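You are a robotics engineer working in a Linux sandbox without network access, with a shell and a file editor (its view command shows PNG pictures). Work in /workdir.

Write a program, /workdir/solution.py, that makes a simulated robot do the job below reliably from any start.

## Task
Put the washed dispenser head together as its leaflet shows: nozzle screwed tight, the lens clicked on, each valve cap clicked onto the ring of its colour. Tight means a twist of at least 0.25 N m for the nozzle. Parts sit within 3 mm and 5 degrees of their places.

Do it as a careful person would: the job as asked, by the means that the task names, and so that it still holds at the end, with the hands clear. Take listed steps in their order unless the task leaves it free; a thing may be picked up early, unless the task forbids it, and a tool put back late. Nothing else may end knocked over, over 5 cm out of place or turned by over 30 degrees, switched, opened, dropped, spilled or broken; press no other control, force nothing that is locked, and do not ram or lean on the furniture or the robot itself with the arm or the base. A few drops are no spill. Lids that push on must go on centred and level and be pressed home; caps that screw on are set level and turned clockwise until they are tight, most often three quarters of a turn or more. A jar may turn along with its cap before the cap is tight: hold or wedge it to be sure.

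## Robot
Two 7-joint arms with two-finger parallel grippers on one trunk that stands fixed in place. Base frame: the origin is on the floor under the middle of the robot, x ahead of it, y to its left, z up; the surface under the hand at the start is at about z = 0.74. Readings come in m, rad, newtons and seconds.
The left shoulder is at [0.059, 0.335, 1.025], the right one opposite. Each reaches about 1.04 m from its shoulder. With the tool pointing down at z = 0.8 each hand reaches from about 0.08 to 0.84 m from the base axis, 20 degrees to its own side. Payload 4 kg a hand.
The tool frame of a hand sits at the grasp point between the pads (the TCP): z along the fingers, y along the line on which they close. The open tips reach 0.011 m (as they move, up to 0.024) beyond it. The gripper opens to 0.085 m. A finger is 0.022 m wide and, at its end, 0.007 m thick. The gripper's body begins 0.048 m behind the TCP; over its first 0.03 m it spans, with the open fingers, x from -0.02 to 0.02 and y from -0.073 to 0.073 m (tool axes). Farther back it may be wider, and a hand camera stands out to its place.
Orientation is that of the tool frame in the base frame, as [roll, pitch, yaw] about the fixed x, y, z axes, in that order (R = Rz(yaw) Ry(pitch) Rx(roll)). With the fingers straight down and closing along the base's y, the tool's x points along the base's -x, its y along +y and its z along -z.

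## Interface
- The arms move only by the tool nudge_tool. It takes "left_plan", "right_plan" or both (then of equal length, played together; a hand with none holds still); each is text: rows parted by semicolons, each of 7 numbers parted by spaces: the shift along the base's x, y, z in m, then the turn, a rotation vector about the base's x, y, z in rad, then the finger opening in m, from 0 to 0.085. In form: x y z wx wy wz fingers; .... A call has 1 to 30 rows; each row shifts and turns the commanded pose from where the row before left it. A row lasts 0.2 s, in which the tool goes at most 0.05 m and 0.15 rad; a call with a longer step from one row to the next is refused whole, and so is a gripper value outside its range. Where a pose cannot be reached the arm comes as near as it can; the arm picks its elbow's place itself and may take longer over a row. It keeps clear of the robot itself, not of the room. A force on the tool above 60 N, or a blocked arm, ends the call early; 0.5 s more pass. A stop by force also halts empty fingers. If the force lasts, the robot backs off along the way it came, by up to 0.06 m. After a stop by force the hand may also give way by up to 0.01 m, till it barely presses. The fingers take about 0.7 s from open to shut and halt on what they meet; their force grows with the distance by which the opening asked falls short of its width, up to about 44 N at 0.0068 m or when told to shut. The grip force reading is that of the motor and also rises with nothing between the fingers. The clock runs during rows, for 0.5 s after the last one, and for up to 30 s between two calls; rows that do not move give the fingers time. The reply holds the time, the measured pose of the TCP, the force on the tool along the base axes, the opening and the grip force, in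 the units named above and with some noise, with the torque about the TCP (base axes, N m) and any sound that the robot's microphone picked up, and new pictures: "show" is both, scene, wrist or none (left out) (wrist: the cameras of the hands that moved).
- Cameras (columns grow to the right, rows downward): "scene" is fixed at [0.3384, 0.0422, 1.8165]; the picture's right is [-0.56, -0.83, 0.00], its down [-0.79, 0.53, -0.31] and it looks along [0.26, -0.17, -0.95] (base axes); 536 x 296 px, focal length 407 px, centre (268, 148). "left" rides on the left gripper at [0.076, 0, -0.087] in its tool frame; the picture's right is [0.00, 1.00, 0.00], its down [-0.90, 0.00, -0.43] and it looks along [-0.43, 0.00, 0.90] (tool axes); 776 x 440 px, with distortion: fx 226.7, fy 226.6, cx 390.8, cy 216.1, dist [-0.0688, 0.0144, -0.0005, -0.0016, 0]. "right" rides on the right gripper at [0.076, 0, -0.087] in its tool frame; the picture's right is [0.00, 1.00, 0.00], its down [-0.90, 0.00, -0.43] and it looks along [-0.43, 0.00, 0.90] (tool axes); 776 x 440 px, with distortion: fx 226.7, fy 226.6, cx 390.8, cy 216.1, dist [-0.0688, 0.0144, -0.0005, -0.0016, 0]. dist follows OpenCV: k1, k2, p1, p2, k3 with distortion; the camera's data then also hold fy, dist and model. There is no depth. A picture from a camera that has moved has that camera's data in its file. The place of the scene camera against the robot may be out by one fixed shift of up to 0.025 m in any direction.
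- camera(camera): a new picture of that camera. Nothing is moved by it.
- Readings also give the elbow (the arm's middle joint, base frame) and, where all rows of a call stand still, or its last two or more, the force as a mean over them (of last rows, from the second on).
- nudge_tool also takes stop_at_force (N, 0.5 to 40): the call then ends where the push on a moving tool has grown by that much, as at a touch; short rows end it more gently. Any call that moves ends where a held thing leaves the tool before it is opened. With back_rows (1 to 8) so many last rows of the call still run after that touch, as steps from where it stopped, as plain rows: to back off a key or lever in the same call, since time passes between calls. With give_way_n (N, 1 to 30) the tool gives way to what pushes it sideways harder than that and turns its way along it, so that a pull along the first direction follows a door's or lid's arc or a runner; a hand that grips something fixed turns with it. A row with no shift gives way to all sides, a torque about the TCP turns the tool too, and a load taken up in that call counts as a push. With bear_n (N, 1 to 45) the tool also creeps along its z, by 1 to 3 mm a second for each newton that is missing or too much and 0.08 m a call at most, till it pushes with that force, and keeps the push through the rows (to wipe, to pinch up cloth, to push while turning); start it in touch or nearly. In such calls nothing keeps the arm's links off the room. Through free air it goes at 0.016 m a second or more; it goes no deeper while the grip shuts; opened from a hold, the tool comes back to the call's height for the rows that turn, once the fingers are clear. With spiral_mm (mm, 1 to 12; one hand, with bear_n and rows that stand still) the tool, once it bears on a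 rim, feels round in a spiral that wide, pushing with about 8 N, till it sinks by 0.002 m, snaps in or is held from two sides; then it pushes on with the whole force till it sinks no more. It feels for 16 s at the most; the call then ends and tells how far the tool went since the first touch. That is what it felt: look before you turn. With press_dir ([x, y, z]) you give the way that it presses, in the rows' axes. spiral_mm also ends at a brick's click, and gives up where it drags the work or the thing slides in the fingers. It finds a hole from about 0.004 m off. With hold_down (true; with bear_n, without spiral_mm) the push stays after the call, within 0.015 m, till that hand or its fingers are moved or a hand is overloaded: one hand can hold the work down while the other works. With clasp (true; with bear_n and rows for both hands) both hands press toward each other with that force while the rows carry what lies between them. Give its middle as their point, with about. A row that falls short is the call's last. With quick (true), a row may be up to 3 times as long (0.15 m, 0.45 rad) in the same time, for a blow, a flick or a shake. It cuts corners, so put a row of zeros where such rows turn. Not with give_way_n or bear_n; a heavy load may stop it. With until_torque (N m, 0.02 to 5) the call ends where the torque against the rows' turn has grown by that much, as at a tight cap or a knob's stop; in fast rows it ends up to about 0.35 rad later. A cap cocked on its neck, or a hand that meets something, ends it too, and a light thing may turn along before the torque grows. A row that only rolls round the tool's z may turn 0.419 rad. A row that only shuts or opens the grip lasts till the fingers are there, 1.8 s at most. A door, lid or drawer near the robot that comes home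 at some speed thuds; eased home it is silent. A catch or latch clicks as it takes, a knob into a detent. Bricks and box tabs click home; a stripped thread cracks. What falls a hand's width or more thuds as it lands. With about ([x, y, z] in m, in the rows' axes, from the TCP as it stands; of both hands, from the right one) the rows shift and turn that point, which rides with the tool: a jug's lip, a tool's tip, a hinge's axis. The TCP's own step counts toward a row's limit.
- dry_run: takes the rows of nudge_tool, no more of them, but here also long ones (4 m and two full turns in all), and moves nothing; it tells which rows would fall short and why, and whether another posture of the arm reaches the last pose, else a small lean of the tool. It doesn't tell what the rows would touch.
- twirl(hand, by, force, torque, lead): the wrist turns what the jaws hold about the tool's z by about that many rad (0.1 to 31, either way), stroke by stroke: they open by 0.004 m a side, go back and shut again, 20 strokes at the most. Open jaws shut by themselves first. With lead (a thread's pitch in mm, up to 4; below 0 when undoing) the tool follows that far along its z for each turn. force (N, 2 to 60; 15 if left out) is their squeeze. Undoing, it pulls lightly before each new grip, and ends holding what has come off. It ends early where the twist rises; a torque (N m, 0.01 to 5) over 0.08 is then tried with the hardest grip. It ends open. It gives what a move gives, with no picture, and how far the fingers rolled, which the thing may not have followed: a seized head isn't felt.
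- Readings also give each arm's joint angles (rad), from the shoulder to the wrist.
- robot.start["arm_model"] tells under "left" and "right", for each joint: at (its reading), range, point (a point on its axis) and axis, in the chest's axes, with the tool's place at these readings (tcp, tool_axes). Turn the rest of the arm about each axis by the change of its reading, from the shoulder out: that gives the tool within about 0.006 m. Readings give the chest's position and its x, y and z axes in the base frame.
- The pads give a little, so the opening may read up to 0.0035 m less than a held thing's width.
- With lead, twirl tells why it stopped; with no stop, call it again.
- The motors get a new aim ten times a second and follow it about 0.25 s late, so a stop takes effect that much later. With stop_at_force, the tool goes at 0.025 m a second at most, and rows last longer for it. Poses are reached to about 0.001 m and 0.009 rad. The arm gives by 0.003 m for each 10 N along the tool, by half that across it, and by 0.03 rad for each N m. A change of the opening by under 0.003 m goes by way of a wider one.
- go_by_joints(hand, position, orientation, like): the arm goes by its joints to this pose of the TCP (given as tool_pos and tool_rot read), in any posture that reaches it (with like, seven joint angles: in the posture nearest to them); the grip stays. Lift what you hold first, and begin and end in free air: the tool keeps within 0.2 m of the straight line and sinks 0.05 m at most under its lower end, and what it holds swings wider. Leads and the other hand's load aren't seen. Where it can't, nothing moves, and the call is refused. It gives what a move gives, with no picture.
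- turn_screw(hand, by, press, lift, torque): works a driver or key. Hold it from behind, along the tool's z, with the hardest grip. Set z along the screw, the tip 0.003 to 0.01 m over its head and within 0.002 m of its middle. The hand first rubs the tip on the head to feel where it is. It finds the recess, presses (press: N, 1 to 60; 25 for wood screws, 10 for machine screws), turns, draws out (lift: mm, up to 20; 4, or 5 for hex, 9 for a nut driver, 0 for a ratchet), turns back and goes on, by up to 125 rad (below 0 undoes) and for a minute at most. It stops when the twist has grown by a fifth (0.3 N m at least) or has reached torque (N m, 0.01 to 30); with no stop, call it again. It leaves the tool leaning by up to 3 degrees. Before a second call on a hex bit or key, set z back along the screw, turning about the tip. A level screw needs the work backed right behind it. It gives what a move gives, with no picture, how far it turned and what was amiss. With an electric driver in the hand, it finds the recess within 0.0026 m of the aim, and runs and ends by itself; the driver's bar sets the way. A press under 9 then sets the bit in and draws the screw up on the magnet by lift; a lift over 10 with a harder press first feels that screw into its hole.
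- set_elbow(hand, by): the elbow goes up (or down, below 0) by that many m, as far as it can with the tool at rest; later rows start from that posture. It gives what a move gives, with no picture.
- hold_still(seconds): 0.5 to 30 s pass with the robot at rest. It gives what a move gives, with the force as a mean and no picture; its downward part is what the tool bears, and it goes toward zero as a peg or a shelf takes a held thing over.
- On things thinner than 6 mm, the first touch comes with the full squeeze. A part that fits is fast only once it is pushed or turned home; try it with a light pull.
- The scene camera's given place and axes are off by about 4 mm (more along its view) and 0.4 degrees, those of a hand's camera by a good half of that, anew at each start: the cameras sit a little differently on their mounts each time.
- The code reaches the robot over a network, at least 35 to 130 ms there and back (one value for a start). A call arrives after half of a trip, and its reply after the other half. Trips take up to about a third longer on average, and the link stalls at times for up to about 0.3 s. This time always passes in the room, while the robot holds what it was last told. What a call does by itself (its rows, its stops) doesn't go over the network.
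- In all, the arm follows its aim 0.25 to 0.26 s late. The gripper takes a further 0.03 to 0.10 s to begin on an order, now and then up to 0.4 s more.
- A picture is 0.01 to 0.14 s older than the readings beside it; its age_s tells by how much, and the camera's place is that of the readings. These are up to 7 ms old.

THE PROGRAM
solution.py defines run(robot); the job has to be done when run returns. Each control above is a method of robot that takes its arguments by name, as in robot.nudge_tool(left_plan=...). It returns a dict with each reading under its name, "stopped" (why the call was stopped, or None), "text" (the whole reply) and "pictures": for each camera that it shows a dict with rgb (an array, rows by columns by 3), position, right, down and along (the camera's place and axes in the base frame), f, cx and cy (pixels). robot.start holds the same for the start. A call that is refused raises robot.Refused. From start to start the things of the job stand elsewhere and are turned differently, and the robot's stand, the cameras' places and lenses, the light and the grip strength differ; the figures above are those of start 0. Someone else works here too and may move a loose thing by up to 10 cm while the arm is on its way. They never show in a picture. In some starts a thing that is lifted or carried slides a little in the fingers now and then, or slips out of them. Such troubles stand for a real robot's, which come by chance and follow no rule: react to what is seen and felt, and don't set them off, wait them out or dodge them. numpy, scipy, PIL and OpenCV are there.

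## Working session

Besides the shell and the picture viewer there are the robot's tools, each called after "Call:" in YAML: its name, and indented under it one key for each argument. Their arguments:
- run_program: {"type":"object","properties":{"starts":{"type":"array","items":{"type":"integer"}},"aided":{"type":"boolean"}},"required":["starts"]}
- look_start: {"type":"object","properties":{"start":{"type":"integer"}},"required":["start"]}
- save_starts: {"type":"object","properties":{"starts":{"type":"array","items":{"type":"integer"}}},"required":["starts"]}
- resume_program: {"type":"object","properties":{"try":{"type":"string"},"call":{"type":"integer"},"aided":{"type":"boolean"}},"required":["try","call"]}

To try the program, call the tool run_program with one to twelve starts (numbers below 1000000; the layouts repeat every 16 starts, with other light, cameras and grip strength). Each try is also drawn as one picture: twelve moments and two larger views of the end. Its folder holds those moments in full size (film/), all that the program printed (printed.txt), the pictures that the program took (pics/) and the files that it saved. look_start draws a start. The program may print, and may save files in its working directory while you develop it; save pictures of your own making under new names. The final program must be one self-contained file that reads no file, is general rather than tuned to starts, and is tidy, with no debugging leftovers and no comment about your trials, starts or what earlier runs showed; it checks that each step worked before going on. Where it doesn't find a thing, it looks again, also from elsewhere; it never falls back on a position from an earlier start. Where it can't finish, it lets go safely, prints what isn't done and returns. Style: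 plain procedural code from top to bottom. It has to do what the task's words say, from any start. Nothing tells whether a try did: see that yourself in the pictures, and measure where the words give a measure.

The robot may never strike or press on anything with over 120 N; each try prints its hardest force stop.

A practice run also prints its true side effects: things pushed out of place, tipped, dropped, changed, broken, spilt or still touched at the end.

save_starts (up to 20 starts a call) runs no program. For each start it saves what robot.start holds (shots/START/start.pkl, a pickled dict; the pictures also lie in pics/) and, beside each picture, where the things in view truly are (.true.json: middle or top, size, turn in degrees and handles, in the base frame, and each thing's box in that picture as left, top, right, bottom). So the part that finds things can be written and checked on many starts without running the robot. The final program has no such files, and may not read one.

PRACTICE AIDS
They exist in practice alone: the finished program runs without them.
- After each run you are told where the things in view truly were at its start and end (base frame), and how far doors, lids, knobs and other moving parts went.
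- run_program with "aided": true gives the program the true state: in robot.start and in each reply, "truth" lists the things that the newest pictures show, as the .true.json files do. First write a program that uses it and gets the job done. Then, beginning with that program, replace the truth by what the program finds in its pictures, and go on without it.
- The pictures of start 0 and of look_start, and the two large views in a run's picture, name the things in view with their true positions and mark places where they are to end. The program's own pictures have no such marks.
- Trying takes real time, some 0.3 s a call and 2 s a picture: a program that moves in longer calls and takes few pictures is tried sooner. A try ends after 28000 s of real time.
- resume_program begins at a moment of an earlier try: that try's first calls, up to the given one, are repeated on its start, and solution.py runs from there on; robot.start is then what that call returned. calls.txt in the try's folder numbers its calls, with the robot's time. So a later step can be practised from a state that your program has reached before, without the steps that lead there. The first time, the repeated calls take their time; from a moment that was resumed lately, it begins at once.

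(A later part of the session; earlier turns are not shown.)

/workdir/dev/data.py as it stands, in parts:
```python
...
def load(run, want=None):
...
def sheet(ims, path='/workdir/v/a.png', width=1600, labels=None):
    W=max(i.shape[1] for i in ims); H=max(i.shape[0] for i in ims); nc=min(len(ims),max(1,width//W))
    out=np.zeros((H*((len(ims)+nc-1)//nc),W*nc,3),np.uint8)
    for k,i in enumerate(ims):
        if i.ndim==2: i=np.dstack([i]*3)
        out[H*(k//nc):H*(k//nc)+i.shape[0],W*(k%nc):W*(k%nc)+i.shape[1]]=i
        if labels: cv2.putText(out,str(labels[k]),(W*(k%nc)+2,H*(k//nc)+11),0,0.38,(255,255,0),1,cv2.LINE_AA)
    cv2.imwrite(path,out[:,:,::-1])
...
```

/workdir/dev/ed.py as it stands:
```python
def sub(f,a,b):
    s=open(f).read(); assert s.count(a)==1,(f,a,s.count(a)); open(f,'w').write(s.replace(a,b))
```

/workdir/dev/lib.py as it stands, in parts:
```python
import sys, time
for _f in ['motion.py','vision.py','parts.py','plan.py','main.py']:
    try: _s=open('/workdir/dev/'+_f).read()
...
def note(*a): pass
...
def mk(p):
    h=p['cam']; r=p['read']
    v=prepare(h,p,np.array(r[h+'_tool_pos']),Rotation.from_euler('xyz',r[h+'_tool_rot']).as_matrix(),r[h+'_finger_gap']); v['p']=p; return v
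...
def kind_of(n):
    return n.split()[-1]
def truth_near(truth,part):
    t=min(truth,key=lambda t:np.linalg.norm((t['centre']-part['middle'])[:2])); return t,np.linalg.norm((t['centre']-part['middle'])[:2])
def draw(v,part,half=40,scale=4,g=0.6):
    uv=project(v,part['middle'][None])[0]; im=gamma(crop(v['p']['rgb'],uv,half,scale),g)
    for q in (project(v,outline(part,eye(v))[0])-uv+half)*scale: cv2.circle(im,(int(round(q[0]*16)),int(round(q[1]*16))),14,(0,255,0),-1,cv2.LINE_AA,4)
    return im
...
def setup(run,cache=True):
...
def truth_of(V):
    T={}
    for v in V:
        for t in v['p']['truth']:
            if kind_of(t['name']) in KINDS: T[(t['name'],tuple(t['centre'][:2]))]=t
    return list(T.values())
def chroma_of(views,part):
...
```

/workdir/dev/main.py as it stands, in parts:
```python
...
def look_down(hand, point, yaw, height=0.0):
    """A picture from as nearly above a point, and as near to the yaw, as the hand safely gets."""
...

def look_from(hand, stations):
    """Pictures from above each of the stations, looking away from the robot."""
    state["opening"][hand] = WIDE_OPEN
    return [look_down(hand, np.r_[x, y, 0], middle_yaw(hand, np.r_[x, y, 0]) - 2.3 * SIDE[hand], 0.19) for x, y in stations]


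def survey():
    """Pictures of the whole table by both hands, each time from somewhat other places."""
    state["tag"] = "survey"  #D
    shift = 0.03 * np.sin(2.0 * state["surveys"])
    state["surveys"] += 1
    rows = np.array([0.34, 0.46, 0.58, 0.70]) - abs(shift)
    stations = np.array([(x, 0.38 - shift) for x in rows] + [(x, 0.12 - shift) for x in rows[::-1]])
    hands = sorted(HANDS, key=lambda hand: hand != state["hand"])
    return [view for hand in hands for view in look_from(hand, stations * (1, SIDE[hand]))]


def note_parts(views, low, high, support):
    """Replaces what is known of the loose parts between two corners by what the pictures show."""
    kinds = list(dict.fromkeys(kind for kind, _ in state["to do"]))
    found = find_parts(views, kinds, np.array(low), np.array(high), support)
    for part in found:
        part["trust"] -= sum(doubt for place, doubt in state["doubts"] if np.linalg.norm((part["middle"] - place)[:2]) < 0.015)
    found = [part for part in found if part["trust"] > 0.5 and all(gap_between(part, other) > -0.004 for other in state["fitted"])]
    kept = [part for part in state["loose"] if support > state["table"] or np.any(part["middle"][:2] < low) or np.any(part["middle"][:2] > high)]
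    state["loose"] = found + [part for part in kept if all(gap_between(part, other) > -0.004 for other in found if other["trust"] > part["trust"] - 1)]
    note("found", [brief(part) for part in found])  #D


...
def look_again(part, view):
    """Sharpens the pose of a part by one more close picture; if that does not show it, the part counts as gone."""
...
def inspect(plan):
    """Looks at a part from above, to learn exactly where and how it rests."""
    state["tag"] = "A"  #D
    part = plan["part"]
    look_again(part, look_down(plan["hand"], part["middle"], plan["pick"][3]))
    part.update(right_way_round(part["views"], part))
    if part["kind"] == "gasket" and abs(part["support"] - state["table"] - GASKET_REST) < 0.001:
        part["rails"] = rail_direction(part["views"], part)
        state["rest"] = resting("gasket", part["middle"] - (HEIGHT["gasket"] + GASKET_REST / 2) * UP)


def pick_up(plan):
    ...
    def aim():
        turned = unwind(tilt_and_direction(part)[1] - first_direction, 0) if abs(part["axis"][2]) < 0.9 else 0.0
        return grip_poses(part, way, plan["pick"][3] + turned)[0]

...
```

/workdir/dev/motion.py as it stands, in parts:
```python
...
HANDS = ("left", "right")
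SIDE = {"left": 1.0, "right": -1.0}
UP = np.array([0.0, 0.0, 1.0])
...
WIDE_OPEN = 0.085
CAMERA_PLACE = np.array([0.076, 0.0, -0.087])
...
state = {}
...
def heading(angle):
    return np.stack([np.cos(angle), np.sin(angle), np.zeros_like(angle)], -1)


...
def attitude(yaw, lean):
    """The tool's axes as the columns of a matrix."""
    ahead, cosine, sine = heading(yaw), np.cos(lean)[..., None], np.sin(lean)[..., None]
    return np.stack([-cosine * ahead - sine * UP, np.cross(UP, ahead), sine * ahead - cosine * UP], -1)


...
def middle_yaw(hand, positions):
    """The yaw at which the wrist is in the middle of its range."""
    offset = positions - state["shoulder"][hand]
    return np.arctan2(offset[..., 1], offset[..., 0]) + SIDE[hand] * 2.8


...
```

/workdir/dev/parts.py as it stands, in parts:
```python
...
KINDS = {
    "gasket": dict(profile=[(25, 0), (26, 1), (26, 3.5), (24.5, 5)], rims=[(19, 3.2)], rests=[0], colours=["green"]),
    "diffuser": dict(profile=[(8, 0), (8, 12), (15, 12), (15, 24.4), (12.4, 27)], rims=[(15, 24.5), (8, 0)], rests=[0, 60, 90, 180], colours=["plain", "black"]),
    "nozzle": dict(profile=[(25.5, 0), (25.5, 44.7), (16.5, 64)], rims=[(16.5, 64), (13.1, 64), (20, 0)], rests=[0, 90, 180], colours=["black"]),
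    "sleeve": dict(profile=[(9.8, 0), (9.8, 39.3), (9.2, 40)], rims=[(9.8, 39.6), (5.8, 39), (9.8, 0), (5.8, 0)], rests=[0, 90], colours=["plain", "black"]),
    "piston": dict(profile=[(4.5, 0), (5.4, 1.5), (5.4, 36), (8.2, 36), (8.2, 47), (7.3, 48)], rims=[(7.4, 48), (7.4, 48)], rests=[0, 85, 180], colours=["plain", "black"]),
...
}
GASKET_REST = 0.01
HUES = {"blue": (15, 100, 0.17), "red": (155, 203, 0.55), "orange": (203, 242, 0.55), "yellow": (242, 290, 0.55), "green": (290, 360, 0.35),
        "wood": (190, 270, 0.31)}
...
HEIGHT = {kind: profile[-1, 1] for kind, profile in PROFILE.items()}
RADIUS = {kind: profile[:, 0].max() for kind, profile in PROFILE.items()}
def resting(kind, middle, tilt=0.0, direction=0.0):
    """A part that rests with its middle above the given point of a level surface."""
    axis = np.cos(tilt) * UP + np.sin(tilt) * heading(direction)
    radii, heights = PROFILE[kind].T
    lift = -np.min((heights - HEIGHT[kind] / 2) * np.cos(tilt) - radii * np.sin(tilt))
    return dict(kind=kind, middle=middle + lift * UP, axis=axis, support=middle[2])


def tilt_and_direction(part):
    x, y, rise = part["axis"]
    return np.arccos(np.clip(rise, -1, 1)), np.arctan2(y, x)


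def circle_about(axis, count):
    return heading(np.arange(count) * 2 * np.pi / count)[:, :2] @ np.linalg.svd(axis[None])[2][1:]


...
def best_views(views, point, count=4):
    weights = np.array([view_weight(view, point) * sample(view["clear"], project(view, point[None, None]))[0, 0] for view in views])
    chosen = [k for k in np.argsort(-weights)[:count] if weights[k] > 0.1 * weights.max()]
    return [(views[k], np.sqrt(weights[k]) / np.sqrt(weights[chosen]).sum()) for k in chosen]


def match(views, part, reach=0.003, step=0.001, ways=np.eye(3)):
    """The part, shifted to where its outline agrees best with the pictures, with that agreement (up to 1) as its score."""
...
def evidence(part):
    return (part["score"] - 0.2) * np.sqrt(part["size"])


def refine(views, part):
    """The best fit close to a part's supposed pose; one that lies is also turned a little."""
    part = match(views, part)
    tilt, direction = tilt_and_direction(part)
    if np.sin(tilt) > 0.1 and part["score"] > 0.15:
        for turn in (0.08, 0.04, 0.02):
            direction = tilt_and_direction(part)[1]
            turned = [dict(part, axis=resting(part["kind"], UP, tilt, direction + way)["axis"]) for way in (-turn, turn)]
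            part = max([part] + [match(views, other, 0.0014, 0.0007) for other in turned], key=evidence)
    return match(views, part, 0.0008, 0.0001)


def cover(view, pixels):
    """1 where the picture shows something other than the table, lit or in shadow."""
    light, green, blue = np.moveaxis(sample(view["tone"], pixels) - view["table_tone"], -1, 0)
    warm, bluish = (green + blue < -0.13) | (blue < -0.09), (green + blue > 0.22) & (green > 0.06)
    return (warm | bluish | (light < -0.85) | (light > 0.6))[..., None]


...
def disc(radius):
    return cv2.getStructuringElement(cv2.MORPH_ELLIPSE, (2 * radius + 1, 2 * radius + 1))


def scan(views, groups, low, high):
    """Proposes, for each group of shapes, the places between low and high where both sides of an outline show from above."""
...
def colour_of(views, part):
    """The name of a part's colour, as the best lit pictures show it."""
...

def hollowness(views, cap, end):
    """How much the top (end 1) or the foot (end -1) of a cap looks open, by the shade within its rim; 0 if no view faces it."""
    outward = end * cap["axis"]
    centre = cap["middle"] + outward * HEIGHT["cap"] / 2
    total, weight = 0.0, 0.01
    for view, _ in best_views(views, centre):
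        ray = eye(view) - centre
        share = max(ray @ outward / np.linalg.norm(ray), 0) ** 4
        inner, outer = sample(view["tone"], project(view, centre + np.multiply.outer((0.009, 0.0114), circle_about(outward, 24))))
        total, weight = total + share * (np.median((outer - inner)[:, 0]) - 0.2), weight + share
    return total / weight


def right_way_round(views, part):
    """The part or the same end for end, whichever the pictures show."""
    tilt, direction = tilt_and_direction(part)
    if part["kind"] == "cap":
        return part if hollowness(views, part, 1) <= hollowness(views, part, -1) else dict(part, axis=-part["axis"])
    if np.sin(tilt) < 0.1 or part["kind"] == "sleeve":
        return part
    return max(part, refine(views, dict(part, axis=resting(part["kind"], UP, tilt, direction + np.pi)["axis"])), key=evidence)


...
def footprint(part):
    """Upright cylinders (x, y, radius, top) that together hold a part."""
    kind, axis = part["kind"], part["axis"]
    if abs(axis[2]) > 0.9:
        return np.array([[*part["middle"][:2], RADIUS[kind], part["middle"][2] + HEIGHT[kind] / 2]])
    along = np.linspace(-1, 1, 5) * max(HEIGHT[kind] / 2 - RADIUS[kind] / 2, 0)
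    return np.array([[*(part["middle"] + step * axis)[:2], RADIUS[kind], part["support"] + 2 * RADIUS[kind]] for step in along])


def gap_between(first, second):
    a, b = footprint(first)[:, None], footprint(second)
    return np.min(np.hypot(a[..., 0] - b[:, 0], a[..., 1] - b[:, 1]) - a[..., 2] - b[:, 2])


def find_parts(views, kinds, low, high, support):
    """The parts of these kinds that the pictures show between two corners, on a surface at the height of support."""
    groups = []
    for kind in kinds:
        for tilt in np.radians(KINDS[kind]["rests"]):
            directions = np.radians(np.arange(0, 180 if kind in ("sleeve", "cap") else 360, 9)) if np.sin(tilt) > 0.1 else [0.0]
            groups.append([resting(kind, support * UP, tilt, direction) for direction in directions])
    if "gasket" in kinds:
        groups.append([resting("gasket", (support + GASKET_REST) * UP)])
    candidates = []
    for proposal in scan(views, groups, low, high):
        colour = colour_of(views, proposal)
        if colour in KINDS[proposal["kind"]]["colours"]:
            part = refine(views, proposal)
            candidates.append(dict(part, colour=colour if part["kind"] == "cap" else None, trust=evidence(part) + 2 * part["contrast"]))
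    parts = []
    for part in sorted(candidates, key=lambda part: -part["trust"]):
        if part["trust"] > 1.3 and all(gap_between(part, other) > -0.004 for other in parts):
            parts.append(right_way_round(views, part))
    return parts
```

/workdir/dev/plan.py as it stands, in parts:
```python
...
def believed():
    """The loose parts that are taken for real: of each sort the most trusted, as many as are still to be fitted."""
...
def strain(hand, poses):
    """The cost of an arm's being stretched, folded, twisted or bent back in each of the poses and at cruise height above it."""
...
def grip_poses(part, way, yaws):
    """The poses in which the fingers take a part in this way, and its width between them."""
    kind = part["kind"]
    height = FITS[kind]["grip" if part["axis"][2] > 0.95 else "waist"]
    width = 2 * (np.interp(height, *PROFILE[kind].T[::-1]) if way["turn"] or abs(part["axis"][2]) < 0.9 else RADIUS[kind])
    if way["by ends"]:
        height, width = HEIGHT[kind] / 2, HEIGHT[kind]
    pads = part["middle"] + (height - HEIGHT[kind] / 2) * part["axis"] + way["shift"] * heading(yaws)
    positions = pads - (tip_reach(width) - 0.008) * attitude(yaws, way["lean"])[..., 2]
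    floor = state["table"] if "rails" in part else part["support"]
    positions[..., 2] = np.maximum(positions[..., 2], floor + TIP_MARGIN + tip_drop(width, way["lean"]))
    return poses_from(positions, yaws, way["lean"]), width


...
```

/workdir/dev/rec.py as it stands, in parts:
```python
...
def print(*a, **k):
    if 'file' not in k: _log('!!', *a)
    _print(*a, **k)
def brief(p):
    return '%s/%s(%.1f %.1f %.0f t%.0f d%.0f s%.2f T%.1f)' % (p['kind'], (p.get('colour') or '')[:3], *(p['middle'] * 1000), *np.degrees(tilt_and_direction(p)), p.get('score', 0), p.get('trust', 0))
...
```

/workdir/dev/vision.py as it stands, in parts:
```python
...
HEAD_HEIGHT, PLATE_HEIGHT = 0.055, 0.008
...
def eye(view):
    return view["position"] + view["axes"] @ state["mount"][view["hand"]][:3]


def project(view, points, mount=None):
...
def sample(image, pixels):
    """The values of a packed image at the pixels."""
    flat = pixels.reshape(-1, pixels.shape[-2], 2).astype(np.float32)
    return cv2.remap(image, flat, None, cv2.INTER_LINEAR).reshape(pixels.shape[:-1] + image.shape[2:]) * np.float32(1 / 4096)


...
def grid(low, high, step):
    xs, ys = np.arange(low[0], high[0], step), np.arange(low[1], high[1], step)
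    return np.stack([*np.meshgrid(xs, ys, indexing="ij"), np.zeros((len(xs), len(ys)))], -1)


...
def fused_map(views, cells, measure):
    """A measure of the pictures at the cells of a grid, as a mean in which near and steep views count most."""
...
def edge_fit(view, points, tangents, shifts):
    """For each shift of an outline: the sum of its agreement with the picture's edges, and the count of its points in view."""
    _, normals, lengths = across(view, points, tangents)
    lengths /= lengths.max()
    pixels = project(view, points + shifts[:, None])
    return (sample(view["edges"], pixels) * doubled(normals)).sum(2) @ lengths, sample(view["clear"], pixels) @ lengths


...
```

View /workdir/v/a.png

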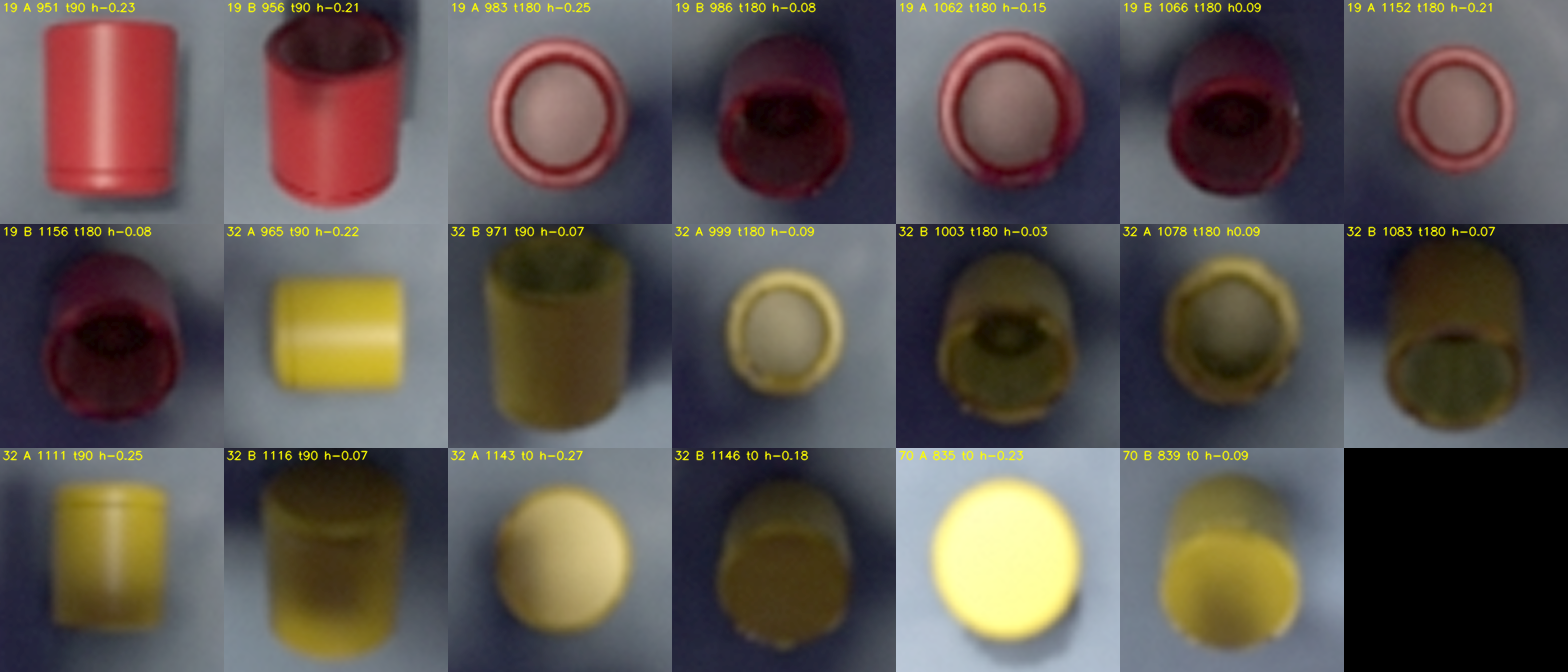

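```bash
cd /workdir/dev; grep "found" ../runs/015_start67/log.txt | head -1 | tr ',' '\n' | grep piston; python - <<'E'
from ed import sub
s=open('parts.py').read()
a=s.index('def hollowness'); b=s.index('def right_way_round')
s=s[:a]+'''def hollowness(views, cap, end):
    """How much the top (end 1) or the foot (end -1) of a cap shows the rim of a bore: above 0 if it does, 0 if no view faces it."""
    outward = end * cap["axis"]
    centre, spokes = cap["middle"] + outward * HEIGHT["cap"] / 2, circle_about(outward, 32)
    shifts = grid((-0.0005, -0.0005), (0.0006, 0.0006), 0.0005).reshape(-1, 3)
    total, weight = 0.0, 0.02
    for view, _ in best_views(views, centre):
        ray = eye(view) - centre
        share = max(ray @ outward / np.linalg.norm(ray), 0) ** 4
        agreement, length = edge_fit(view, centre + CAP_BORE * spokes, np.cross(outward, spokes), shifts)
        total, weight = total + share * (np.max(agreement / (length + 1)) - 0.3), weight + share
    return total / weight


'''+s[b:]
open('parts.py','w').write(s)
sub('parts.py','GASKET_REST = 0.01\n','GASKET_REST, CAP_BORE = 0.01, 0.0105\n')
E
cat > t37.py <<'E'
from lib import *
import collections
R=collections.defaultdict(list)
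for run in ['015_start19','013_start32','015_start70','015_start66','015_start64','014_start55','014_start52','015_start73','015_start72','014_start61']:
    ps=load(run,lambda q: q['tag'] in ('A','B') and q['state']['to do'][0][0]=='cap')
    for p in ps:
        state.update({k:p['state'][k] for k in('head','table','mount')}); v=mk(p)
        col=p['state']['to do'][0][1]
        t=[t for t in p['truth'] if col and col in t['name'] and 'cap' in t['name']]
        if not t: continue
        t=t[0]; c=np.array(t['centre'])
        if 60<t['tilt']<120:
            part=max((refine([v],resting('cap',np.r_[c[:2],state['table']],np.pi/2,d)) for d in np.radians(np.arange(0,180,15))),key=evidence)
            R['lying'+p['tag']].append([round(np.degrees(tilt_and_direction(part)[1]))]+[round(hollowness([v],part,e),2) for e in (1,-1)]); continue
        part=refine([v],resting('cap',np.r_[c[:2],state['table']]))
        R[p['tag'],round(t['tilt']/180)*180].append([round(h,2) for h in [hollowness([v],part,1)]][0])
for k in R: print(k,np.array(sorted(R[k])).tolist())
E
OMP_NUM_THREADS=1 python t37.py
```

```text
 'piston/(617.5 354.1 764 t0 d0 s0.54 T4.1)'
 'piston/(769.4 -66.1 764 t0 d0 s0.52 T4.0)'
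 'piston/(522.7 241.9 764 t0 d0 s0.49 T3.7)'
 'piston/(788.9 -573.0 748 t85 d-26 s0.30 T1.8)'
('A', 0) [-0.23, -0.2, -0.2, -0.2, -0.19, -0.18, -0.17, -0.16, -0.16, -0.15, -0.15, -0.15, -0.15, -0.15, -0.14, -0.14, -0.14, -0.13, -0.12, -0.12, -0.12, -0.12, -0.12, -0.11, -0.11, -0.11, -0.11, -0.11, -0.1, -0.1, -0.1, -0.09, -0.08, -0.08, -0.08, -0.06, -0.04, -0.04, -0.03, 0.01, 0.02, 0.02, 0.02, 0.04, 0.04, 0.05, 0.09]
('B', 0) [-0.36, -0.33, -0.32, -0.32, -0.3, -0.27, -0.27, -0.26, -0.26, -0.25, -0.24, -0.23, -0.23, -0.23, -0.23, -0.21, -0.2, -0.2, -0.19, -0.19, -0.19, -0.18, -0.16, -0.16, -0.15, -0.14, -0.14, -0.14, -0.12, -0.12, -0.11, -0.1, -0.1, -0.1, -0.1, -0.1, -0.09, -0.09, -0.09, -0.08, -0.06, -0.05, -0.05, -0.04, -0.03, -0.03, 0.05]
lyingA [[1.0, 0.0, 0.0], [10.0, 0.0, 0.0], [89.0, 0.0, 0.0], [95.0, 0.0, 0.0]]
lyingB [[-1.0, 0.0, 0.1], [12.0, 0.0, -0.0], [92.0, 0.0, 0.14], [95.0, 0.07, 0.0]]
('A', 180) [0.18, 0.22, 0.22, 0.26, 0.26, 0.26, 0.26, 0.28, 0.28, 0.29, 0.29, 0.29]
('B', 180) [0.02, 0.13, 0.15, 0.15, 0.16, 0.18, 0.19, 0.19, 0.25, 0.27, 0.28, 0.38]
```

```bash
cd /workdir/dev; cat > t38.py <<'E'
from lib import *
import collections,os
D=[]
for run in ['015_start19','013_start32','015_start70','015_start66','015_start64','014_start55','014_start52','015_start73','015_start72','014_start61','015_start68','015_start69','015_start74','014_start58']:
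    ps=load(run,lambda q: q['tag'] in ('A','B','C') and q['state']['to do'][0][0]=='cap' or q['tag']=='survey' and q['read']['t']<100)
    first=[p for p in ps if p['tag']=='A'][0]
    for p in ps:
        state.update({k:first['state'][k] for k in('head','table','mount')}); v=mk(p)
        col=p['state']['to do'][0][1] if p['tag']!='survey' else 'cap'
        for t in [t for t in p['truth'] if col in t['name'] and 'cap' in t['name']]:
            c=np.array(t['centre'])
            if np.linalg.norm(eye(v)-c)>0.33: continue
            if 60<t['tilt']<120:
                part=max((refine([v],resting('cap',np.r_[c[:2],state['table']],np.pi/2,d)) for d in np.radians(np.arange(0,180,15))),key=evidence)
            else: part=refine([v],resting('cap',np.r_[c[:2],state['table']]))
            if part['score']<0.4: continue
            for e in (1,-1):
                o=e*part['axis']; ce=part['middle']+o*0.016; ray=eye(v)-ce; cs=ray@o/np.linalg.norm(ray)
                if cs<0.35: continue
                px=project(v,ce+np.multiply.outer(np.arange(0,14.1,0.5)/1000,circle_about(o,32)))
                if sample(v['clear'],px).min()<0.9: continue
                D.append((run[-2:],round(p['read']['t']),p['tag'],round(t['tilt']/90)*90,cs,np.linalg.norm(ray),sample(v['tone'],px)))
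pickle.dump(D,open('caps.pkl','wb')); print(len(D))
E
OMP_NUM_THREADS=1 python t38.py; cat > t39.py <<'E'
import pickle,numpy as np,collections
np.set_printoptions(precision=3,suppress=True,linewidth=170)
D=pickle.load(open('caps.pkl','rb')); r=np.arange(0,14.1,0.5)
def f1(T,lo,hi):
    m=(r>=lo)&(r<=hi); A=np.c_[np.ones(m.sum()),r[m]]; X=T[m].reshape(m.sum(),-1); res=(X-A@np.linalg.lstsq(A,X,rcond=None)[0]).reshape(T[m].shape)
    return np.median(np.sqrt((res**2).sum(2).mean(0)))
def f2(T,lo,hi):
    m=(r>=lo)&(r<=hi); return np.median(np.linalg.norm(T[m].std(0),axis=-1))
def f3(T,lo,hi):
    return np.linalg.norm(np.median(T[r==hi][0]-T[r==lo][0],axis=0))
for f,lo,hi in [(f1,5,11),(f1,7,11.5),(f1,3,11),(f2,7,11),(f3,8,11),(f3,9,11.5)]:
    R=collections.defaultdict(list)
    for d in D: R[d[3],d[2]].append(f(d[6],lo,hi))
    print(f.__name__,lo,hi)
    for k in sorted(R): print('   ',k,len(R[k]),np.percentile(R[k],[0,50,95,100]) if k[0]!=90 else np.array(R[k]))
print([(d[:3],round(d[4],2)) for d in D if d[3]==90])
E
python t39.py
```

```text
325
f1 5 11
    (0, 'A') 64 [0.006 0.01  0.015 0.023]
    (0, 'B') 64 [0.009 0.023 0.035 0.043]
    (0, 'C') 17 [0.022 0.038 0.044 0.046]
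    (0, 'survey') 147 [0.005 0.013 0.051 0.075]
    (90, 'B') 4 [0.074 0.023 0.052 0.03 ]
    (90, 'C') 2 [0.03  0.024]
    (180, 'A') 12 [0.062 0.115 0.194 0.203]
    (180, 'B') 12 [0.049 0.078 0.132 0.185]
    (180, 'C') 3 [0.064 0.074 0.087 0.089]
f1 7 11.5
    (0, 'A') 64 [0.012 0.021 0.031 0.033]
    (0, 'B') 64 [0.011 0.025 0.045 0.055]
    (0, 'C') 17 [0.024 0.041 0.05  0.059]
    (0, 'survey') 147 [0.009 0.021 0.052 0.061]
    (90, 'B') 4 [0.044 0.025 0.04  0.026]
    (90, 'C') 2 [0.032 0.022]
    (180, 'A') 12 [0.078 0.112 0.2   0.203]
    (180, 'B') 12 [0.055 0.066 0.104 0.143]
    (180, 'C') 3 [0.08  0.082 0.082 0.082]
f1 3 11
    (0, 'A') 64 [0.006 0.01  0.017 0.033]
    (0, 'B') 64 [0.01  0.028 0.044 0.046]
    (0, 'C') 17 [0.027 0.041 0.049 0.049]
    (0, 'survey') 147 [0.006 0.013 0.053 0.095]
    (90, 'B') 4 [0.094 0.025 0.069 0.032]
    (90, 'C') 2 [0.034 0.03 ]
    (180, 'A') 12 [0.076 0.129 0.215 0.228]
    (180, 'B') 12 [0.056 0.089 0.176 0.27 ]
    (180, 'C') 3 [0.065 0.078 0.099 0.101]
f2 7 11
    (0, 'A') 64 [0.01  0.017 0.037 0.045]
    (0, 'B') 64 [0.018 0.039 0.077 0.101]
    (0, 'C') 17 [0.039 0.056 0.073 0.073]
    (0, 'survey') 147 [0.008 0.026 0.094 0.187]
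    (90, 'B') 4 [0.143 0.044 0.088 0.061]
    (90, 'C') 2 [0.047 0.038]
    (180, 'A') 12 [0.147 0.252 0.387 0.401]
    (180, 'B') 12 [0.093 0.141 0.216 0.288]
    (180, 'C') 3 [0.11  0.126 0.179 0.184]
f3 8 11
    (0, 'A') 64 [0.015 0.042 0.095 0.11 ]
    (0, 'B') 64 [0.005 0.057 0.158 0.235]
    (0, 'C') 17 [0.021 0.048 0.105 0.107]
    (0, 'survey') 147 [0.013 0.066 0.279 0.506]
    (90, 'B') 4 [0.183 0.059 0.147 0.069]
    (90, 'C') 2 [0.049 0.032]
    (180, 'A') 12 [0.255 0.454 0.641 0.68 ]
    (180, 'B') 12 [0.153 0.353 0.419 0.448]
    (180, 'C') 3 [0.113 0.202 0.449 0.476]
f3 9 11.5
    (0, 'A') 64 [0.051 0.094 0.149 0.164]
    (0, 'B') 64 [0.014 0.084 0.232 0.286]
    (0, 'C') 17 [0.032 0.103 0.188 0.199]
    (0, 'survey') 147 [0.019 0.101 0.38  0.522]
    (90, 'B') 4 [0.246 0.111 0.162 0.117]
    (90, 'C') 2 [0.067 0.048]
    (180, 'A') 12 [0.156 0.184 0.37  0.464]
    (180, 'B') 12 [0.211 0.343 0.595 0.843]
    (180, 'C') 3 [0.172 0.204 0.399 0.421]
[(('19', 956, 'B'), np.float64(0.5)), (('19', 1714, 'B'), np.float64(0.5)), (('19', 1720, 'C'), np.float64(0.78)), (('32', 971, 'B'), np.float64(0.49)), (('32', 1116, 'B'), np.float64(0.51)), (('32', 1122, 'C'), np.float64(0.79))]
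```

```bash
cd /workdir/dev; python - <<'E'
from ed import sub
s=open('parts.py').read()
a=s.index('def hollowness'); b=s.index('def right_way_round')
s=s[:a]+'''def hollowness(views, cap, end):
    """How much the top (end 1) or the foot (end -1) of a cap looks unlike its rim within: above 0 if open, 0 if no view faces it."""
    outward = end * cap["axis"]
    centre = cap["middle"] + outward * HEIGHT["cap"] / 2
    total, weight = 0.0, 0.01
    for view, _ in best_views(views, centre):
        ray = eye(view) - centre
        share = max(ray @ outward / np.linalg.norm(ray), 0) ** 4
        inner, outer = sample(view["tone"], project(view, centre + np.multiply.outer((0.008, 0.011), circle_about(outward, 32))))
        total, weight = total + share * (np.linalg.norm(np.median(outer - inner, axis=0)) - 0.17), weight + share
    return total / weight


'''+s[b:]
open('parts.py','w').write(s)
sub('parts.py','GASKET_REST, CAP_BORE = 0.01, 0.0105\n','GASKET_REST = 0.01\n')
sub('parts.py','''def cover(view, pixels):''','''def propped(views, part):
    """A lying part as it is, or with either end or both on something higher if that fits the pictures clearly better."""
    tilt, direction = tilt_and_direction(part)
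    poses = [resting(part["kind"], np.r_[part["middle"][:2], part["support"] + lift], tilt + tip, direction)
             for lift in (0.0, 0.004, 0.008) for tip in np.radians(np.arange(-30, 31, 7.5))]
    raised = refine(views, max((match(views, {**part, **pose}, 0.0045, 0.0015) for pose in poses), key=evidence))
    part = refine(views, part)
    return raised if evidence(raised) > evidence(part) + 0.5 else part


def cover(view, pixels):''')
E
cat > t40.py <<'E'
from lib import *
run='015_start71'
V=setup(run); state['to do']=[('piston',None)]
import time
for name,t0,t1 in [('around',650,672),('around',800,813),('around',825,838),('survey',888,946),('around',946,969)]:
    ps=load(run,lambda q: t0<q['read']['t']<t1); W=[mk(p) for p in ps]
    lo,hi=((0.26,-0.64),(0.9,0.64)) if name=='survey' else ((0.40,-0.15),(0.68,0.13))
    groups=[[resting('piston',state['table']*UP,np.radians(85),d) for d in np.radians(np.arange(0,360,9))]]
    out=[]
    for pr in scan(W,groups,np.array(lo),np.array(hi)):
        c=colour_of(W,pr); p=refine(W,pr); t=time.time(); q=propped(W,p); t=time.time()-t
        p['trust']=evidence(p)+2*p['contrast']; q['trust']=evidence(q)+2*q['contrast']
        out.append((q['trust'],brief(p),brief(q),c,'%.2f'%t))
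    print(name,len(W))
    for o in sorted(out)[::-1][:4]: print('  ',*o[1:])
E
OMP_NUM_THREADS=1 python t40.py
```

```text
around 4
   piston/(502.0 29.1 747 t85 d-93 s0.32 T2.0) piston/(502.6 30.0 753 t70 d-91 s0.53 T4.1) plain 0.35
   piston/(658.4 -6.8 747 t85 d84 s0.20 T0.2) piston/(662.0 -6.9 757 t115 d88 s0.26 T0.7) plain 0.44
   piston/(643.5 13.1 747 t85 d-6 s0.21 T0.6) piston/(643.5 13.1 747 t85 d-6 s0.21 T0.6) plain 0.43
   piston/(664.2 -6.0 747 t85 d98 s0.20 T0.4) piston/(664.2 -6.0 747 t85 d98 s0.20 T0.4) plain 0.45
around 4
   piston/(503.5 28.8 747 t85 d-91 s0.37 T2.7) piston/(503.1 29.9 753 t70 d-92 s0.52 T4.1) plain 0.44
   piston/(636.9 64.2 747 t85 d90 s0.21 T0.2) piston/(634.1 65.6 757 t93 d88 s0.32 T1.2) plain 0.45
   piston/(576.4 44.2 747 t85 d-87 s0.26 T1.0) piston/(574.5 44.3 747 t85 d-87 s0.26 T1.0) plain 0.46
   piston/(601.8 83.4 747 t85 d-85 s0.21 T0.5) piston/(599.9 85.2 753 t93 d-84 s0.26 T1.0) plain 0.37
around 4
   piston/(503.5 28.6 747 t85 d-91 s0.37 T2.7) piston/(503.0 30.1 753 t70 d-92 s0.52 T4.1) plain 0.44
   piston/(642.1 67.9 747 t85 d96 s0.18 T0.3) piston/(637.5 65.5 757 t93 d89 s0.30 T1.4) plain 0.45
   piston/(577.1 44.5 747 t85 d-89 s0.28 T1.0) piston/(577.1 44.5 747 t85 d-89 s0.28 T1.0) plain 0.46
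   piston/(582.5 44.5 747 t85 d-89 s0.27 T0.9) piston/(582.5 44.5 747 t85 d-89 s0.27 T0.9) plain 0.45
survey 16
   piston/(504.1 28.6 747 t85 d-88 s0.33 T2.1) piston/(502.8 29.9 753 t70 d-91 s0.47 T3.5) plain 0.53
   piston/(663.2 -293.5 747 t85 d16 s0.37 T2.6) piston/(663.1 -293.4 747 t85 d15 s0.37 T2.6) wood 0.52
   piston/(657.4 -269.9 747 t85 d13 s0.37 T2.6) piston/(657.4 -269.8 747 t85 d13 s0.37 T2.6) wood 0.52
   piston/(348.4 -243.1 747 t85 d93 s0.32 T2.0) piston/(348.4 -243.1 747 t85 d93 s0.32 T2.0) red 0.55
around 4
   piston/(503.7 29.1 747 t85 d-89 s0.34 T2.2) piston/(502.8 30.3 753 t70 d-91 s0.57 T4.3) plain 0.36
   piston/(644.9 13.5 747 t85 d-7 s0.25 T0.9) piston/(644.9 13.5 747 t85 d-7 s0.25 T0.9) plain 0.44
   piston/(665.1 -5.1 747 t85 d96 s0.23 T0.7) piston/(665.1 -5.1 747 t85 d96 s0.22 T0.7) plain 0.43
   piston/(674.7 104.2 747 t85 d180 s0.12 T-0.8) piston/(675.2 111.7 755 t108 d-179 s0.27 T0.7) plain 0.32
```

```bash
cd /workdir/dev; python - <<'E'
from ed import sub
s=open('parts.py').read()
a=s.index('    candidates = []\n    for proposal in scan')
s=s[:a]+'''    candidates = []
    for proposal in scan(views, groups, low, high):
        colour = colour_of(views, proposal)
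        if colour in KINDS[proposal["kind"]]["colours"]:
            candidates.append(rated(dict(refine(views, proposal), colour=colour if proposal["kind"] == "cap" else None)))
    parts = []
    for part in sorted(candidates, key=lambda part: -part["trust"]):
        if part["trust"] > 0.9 and all(gap_between(part, other) > -0.004 for other in parts):
            part = right_way_round(views, part)
            parts.append(rated(propped(views, part)) if lies(part) and part["trust"] < 3 else part)
    return [part for part in parts if part["trust"] > 1.3]
'''
open('parts.py','w').write(s)
sub('parts.py','''def refine(views, part):''','''def rated(part):
    return dict(part, trust=evidence(part) + 2 * part["contrast"])


def refine(views, part):''')
sub('parts.py','''def circle_about(''','''def lies(part):
    return abs(part["axis"][2]) < 0.9


def circle_about(''')
sub('parts.py','''    if np.sin(tilt) > 0.1 and part["score"] > 0.15:''','''    if lies(part) and part["score"] > 0.15:''')
sub('parts.py','''    tilt, direction = tilt_and_direction(part)
    if np.sin(tilt) < 0.1 or part["support"] > state["table"]:
        return 0.5
''','''    if not lies(part) or part["support"] > state["table"]:
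        return 0.5
    direction = tilt_and_direction(part)[1]
''')
sub('parts.py','''    if np.sin(tilt) < 0.1 or part["kind"] == "sleeve":''','''    if not lies(part) or part["kind"] == "sleeve":''')
sub('parts.py','''    if abs(axis[2]) > 0.9:
        return np.array([[*part''','''    if not lies(part):
        return np.array([[*part''')
sub('parts.py','''RADIUS[kind], part["support"] + 2 * RADIUS[kind]] for step''','''RADIUS[kind], part["middle"][2] + step * axis[2] + RADIUS[kind]] for step''')
sub('parts.py','''    """A lying part as it is, or with either end or both on something higher if that fits the pictures clearly better."""
    tilt, direction = tilt_and_direction(part)
    poses = [resting(part["kind"], np.r_[part["middle"][:2], part["support"] + lift], tilt + tip, direction)
             for lift in (0.0, 0.004, 0.008) for tip in np.radians(np.arange(-30, 31, 7.5))]
''','''    """A lying part as it is, or with either end or both on something higher if that fits the pictures clearly better."""
    direction = tilt_and_direction(part)[1]
    poses = [resting(part["kind"], np.r_[part["middle"][:2], part["support"] + lift], tilt, direction)
             for lift in (0.0, PLATE_HEIGHT / 2, PLATE_HEIGHT) for tilt in np.radians(np.arange(55, 126, 7.5))]
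''')
sub('plan.py','''if way["turn"] or abs(part["axis"][2]) < 0.9 else''','''if way["turn"] or lies(part) else''')
sub('main.py','''if abs(part["axis"][2]) < 0.9 else 0.0''','''if lies(part) else 0.0''')
sub('main.py','''    """Looks at a part from above, to learn exactly where and how it rests."""
    state["tag"] = "A"  #D
    part = plan["part"]
    look_again(part, look_down(plan["hand"], part["middle"], plan["pick"][3]))
    part.update(right_way_round(part["views"], part))
''','''    """Looks at a part from above, and at one that lies also from both ends, to learn exactly where and how it rests."""
    state["tag"] = "A"  #D
    hand, part = plan["hand"], plan["part"]
    look_again(part, look_down(hand, part["middle"], plan["pick"][3]))
    if lies(part):
        state["tag"], state["opening"][hand] = "E", WIDE_OPEN
        ends = tilt_and_direction(part)[1] + np.array([0.0, np.pi])
        part["views"] += [look_down(hand, part["middle"] - 0.13 * heading(yaw), yaw) for yaw in ends]
    part.update(right_way_round(part["views"], part))
    if lies(part):
        part.update(propped(part["views"], part))
        note("lying", brief(part), [hollowness(part["views"], part, end) for end in (1, -1)])  #D
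''')
sub('main.py','''        state["tag"], state["opening"][hand] = "E", WIDE_OPEN
''','''        state["tag"] = "E"  #D
        state["opening"][hand] = WIDE_OPEN
''')
E
cat > t31.py <<'E'
from lib import *
import time
for run in sys.argv[2:]:
    t0=time.time(); V=setup(run,sys.argv[1]=='c'); T=truth_of(V); B=believed(); hit=set(); out=[]
    for p in state['loose']:
        t,d=truth_near(T,p); ok=d<0.006 and kind_of(t['name'])==p['kind']
        if ok: hit.add(id(t))
        b=any(p is x for x in B)
        if not ok and (b or p['trust']>2.4): out.append(('FALSE* ' if b else 'false ')+brief(p))
        if ok and (p['trust']<3.0 or not b or abs(np.degrees(tilt_and_direction(p)[0])-t['tilt'])>10): out.append(('weak ' if b else 'UNBELIEVED ')+brief(p))
    for t in T:
        if id(t) not in hit: out.append('MISSED %s %s'%(t['name'],t['centre']))
    print(run,len(T),'%.0fs'%(time.time()-t0),*out,sep='  ',flush=True)
E
(OMP_NUM_THREADS=1 python t31.py n 015_start{64,65,66,67,68,69,70,71} > /tmp/a.txt 2>&1 &  OMP_NUM_THREADS=1 python t31.py n 015_start{72,73,74} 014_start{59,61} 013_start{44,46,31} > /tmp/b.txt 2>&1; wait); cat /tmp/a.txt /tmp/b.txt
```

```text
015_start64  16  27s  false nozzle/(264.7 438.2 774 t92 d-91 s0.48 T3.4)
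015_start65  16  29s  weak cap/ora(721.0 -69.9 756 t180 d-180 s0.70 T6.2)
015_start66  16  29s
015_start67  16  26s  FALSE* piston/(788.7 -572.9 748 t85 d-26 s0.30 T1.8)  MISSED valve piston [0.782, -0.006, 0.764]
015_start68  16  26s
015_start69  16  25s  weak cap/yel(644.3 -31.1 756 t180 d-180 s0.71 T6.1)  weak sleeve/(642.4 557.2 760 t0 d0 s0.42 T3.0)
015_start70  16  29s
015_start71  16  28s  weak cap/yel(839.1 -354.5 756 t180 d-180 s0.74 T6.6)  false nozzle/(260.1 438.3 770 t92 d-91 s0.43 T2.8)
015_start72  16  27s  false piston/(909.4 -619.3 747 t85 d7 s0.57 T3.0)  false piston/(912.2 511.6 747 t85 d2 s0.49 T2.5)
015_start73  16  28s  weak cap/yel(808.0 -286.3 756 t180 d0 s0.67 T6.3)
015_start74  16  27s  weak cap/ora(680.4 -254.2 756 t180 d-180 s0.72 T6.5)
014_start59  16  27s  weak piston/(549.7 312.1 747 t85 d-23 s0.36 T3.0)  false piston/(885.4 585.6 764 t0 d0 s0.37 T2.7)
014_start61  16  27s
013_start44  16  24s
013_start46  16  27s  weak cap/yel(636.1 -487.7 756 t180 d-180 s0.74 T6.7)
013_start31  16  27s  false sleeve/(899.0 549.4 760 t0 d0 s0.36 T2.6)
```

```bash
cd /workdir/dev; python - <<'E'
from ed import sub
sub('parts.py','''            part = right_way_round(views, part)
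            parts.append(rated(propped(views, part)) if lies(part) and part["trust"] < 3 else part)
''','''            parts.append(rated(propped(views, right_way_round(views, part))) if lies(part) and part["trust"] < 3 else part)
''')
E
cat > t41.py <<'E'
from lib import *
V=setup('015_start67'); xy=np.array([0.782,-0.0055])
groups=[[resting('piston',state['table']*UP)]]
for pr in scan(V,groups,np.array((0.26,-0.64)),np.array((0.9,0.64))):
    print(brief(rated(refine(V,pr))),colour_of(V,pr),chroma_of(V,pr))
p=refine(V,resting('piston',np.r_[xy,state['table']])); print(brief(p),chroma_of(V,p))
ims=[draw(v,p,40,4) for v,w in best_views(V,p['middle'])]
cells=grid(xy-0.08,xy+0.08,0.0015)
sh=fused_map(V,cells+(state['table']+0.009)*UP,cover)[...,0]
ims.append(cv2.resize((sh*255).astype(np.uint8),(320,320)))
sheet(ims); print((cv2.morphologyEx(sh,cv2.MORPH_OPEN,disc(11)))[53,53])
E
OMP_NUM_THREADS=1 python t41.py
```

```text
piston/(617.5 354.1 764 t0 d0 s0.54 T4.1) plain L0.29 h215 c0.14
piston/(769.4 -66.1 764 t0 d0 s0.52 T4.0) plain L0.00 h217 c0.13
piston/(522.7 241.9 764 t0 d0 s0.49 T3.7) plain L0.08 h198 c0.14
piston/(771.3 102.2 764 t0 d0 s0.35 T2.4) plain L0.38 h225 c0.18
piston/(675.0 19.2 764 t0 d0 s0.18 T0.8) blue L-0.06 h52 c0.41
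piston/(344.5 140.2 764 t0 d0 s0.19 T0.9) plain L-0.03 h46 c0.01
piston/(462.4 13.0 764 t0 d0 s0.23 T1.2) plain L0.23 h223 c0.11
piston/(585.6 -203.7 764 t0 d0 s0.24 T1.4) plain L0.44 h225 c0.18
piston/(839.9 -32.3 764 t0 d0 s0.11 T0.2) plain L0.44 h225 c0.21
piston/(808.8 -182.2 764 t0 d0 s0.13 T0.4) plain L0.03 h221 c0.18
piston/(780.6 -5.6 764 t0 d0 s0.52 T0.0) L-0.25 h216 c0.02
0.0
```

View /workdir/v/a.png

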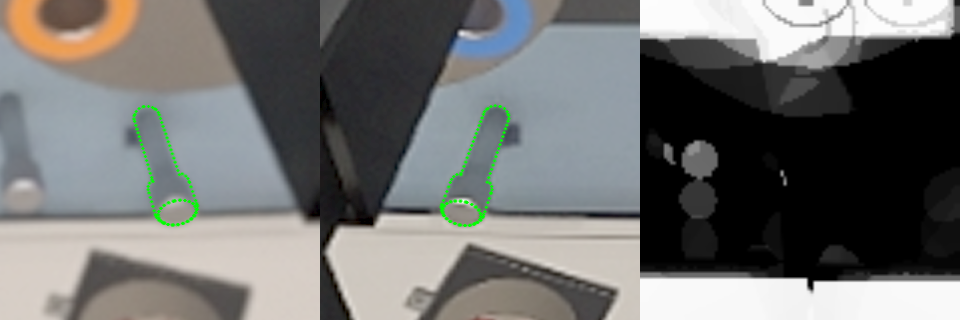

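```bash
cd /workdir/dev; python - <<'E'
from ed import sub
s=open('main.py').read()
a=s.index('def look_from'); b=s.index('def note_parts')
s=s[:a]+'''def look_from(hand, stations):
    """Pictures from above each of the stations, looking away from the robot, but back at it from the farthest ones."""
    state["opening"][hand] = WIDE_OPEN
    points = np.c_[stations, np.zeros(len(stations))]
    return [look_down(hand, point, middle_yaw(hand, point) - 2.3 * SIDE[hand] * (point[0] < 0.72), 0.19) for point in points]


def survey():
    """Pictures of the whole table by both hands, each time from somewhat other places."""
    state["tag"] = "survey"  #D
    shift = 0.03 * np.sin(2.0 * state["surveys"])
    state["surveys"] += 1
    rows = (0.35, 0.48, 0.61)
    stations = np.array([(x, 0.38) for x in rows] + [(0.78, 0.42), (0.78, 0.24), (0.76, 0.06)] + [(x, 0.12) for x in rows[::-1]])
    hands = sorted(HANDS, key=lambda hand: hand != state["hand"])
    return [view for hand in hands for view in look_from(hand, (stations - (abs(shift), shift)) * (1, SIDE[hand]))]


'''+s[b:]
open('main.py','w').write(s)
E
cat > t42.py <<'E'
from lib import *
state.update(head=None,map=None,surveys=0,hand=None,opening={},loose=[],fitted=[])
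def travel(hand,p): print(hand,p,'cam',(p[:3]+attitude(*p[3:])@CAMERA_PLACE),'strain %.1f'%strain(hand,p))
def take_picture(hand): pass
survey()
E
python t42.py | head -9; grep -n "survey'" lib.py; grep -m1 -n "head" ../runs/015_start67/log.txt; grep -m3 "go_by\|plan" ../runs/015_start67/log.txt | cut -c1-50
```

```text
29:    ps=load(run,lambda q:q['tag']=='survey' and q['read']['t']<120 or q['tag']=='A' and q['read']['t']<190)
32:    V=[mk(p) for p in ps if p['tag']=='survey']
60: 112.0 ## head [632.02 -19.94 795.18   0.16] 0.69
   0.0   c1 go_by l 1  [ 320.3  520.1 1020.4] [-0.
   4.1   c2 go_by r 1  [ 319.9 -520.3 1020.1] [ 0.
  31.0   c20 go_by l 1  [ 319.8  520.1 1020.2] [0.Traceback (most recent call last):
  File "/workdir/dev/t42.py", line 5, in <module>
    survey()
    ~~~~~~^^
  File "main.py", line 30, in survey
    return [view for hand in hands for view in look_from(hand, (stations - (abs(shift), shift)) * (1, SIDE[hand]))]
                                               ~~~~~~~~~^^^^^^^^^^^^^^^^^^^^^^^^^^^^^^^^^^^^^^^^^^^^^^^^^^^^^^^^^^
  File "main.py", line 19, in look_from
    return [look_down(hand, point, middle_yaw(hand, point) - 2.3 * SIDE[hand] * (point[0] < 0.72), 0.19) for point in points]
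            ~~~~~~~~~^^^^^^^^^^^^^^^^^^^^^^^^^^^^^^^^^^^^^^^^^^^^^^^^^^^^^^^^^^^^^^^^^^^^^^^^^^^^^^^^^^^
  File "main.py", line 11, in look_down
    travel(hand, wound(hand, poses[costs.argmin()]))
    ~~~~~~^^^^^^^^^^^^^^^^^^^^^^^^^^^^^^^^^^^^^^^^^^
  File "motion.py", line 184, in travel
    move(hand, *route(pose_of(hand), goal))
                      ~~~~~~~^^^^^^
  File "motion.py", line 74, in pose_of
    position, axes = tool_frame(hand)
                     ~~~~~~~~~~^^^^^^
  File "motion.py", line 64, in tool_frame
    return reading(hand, "tool_pos"), Rotation.from_euler("xyz", reading(hand, "tool_rot")).as_matrix()
           ~~~~~~~^^^^^^^^^^^^^^^^^^
  File "motion.py", line 60, in reading
    return np.array(state["reply"][f"{hand}_{name}"], float)
                    ~~~~~^^^^^^^^^
KeyError: 'reply'
```

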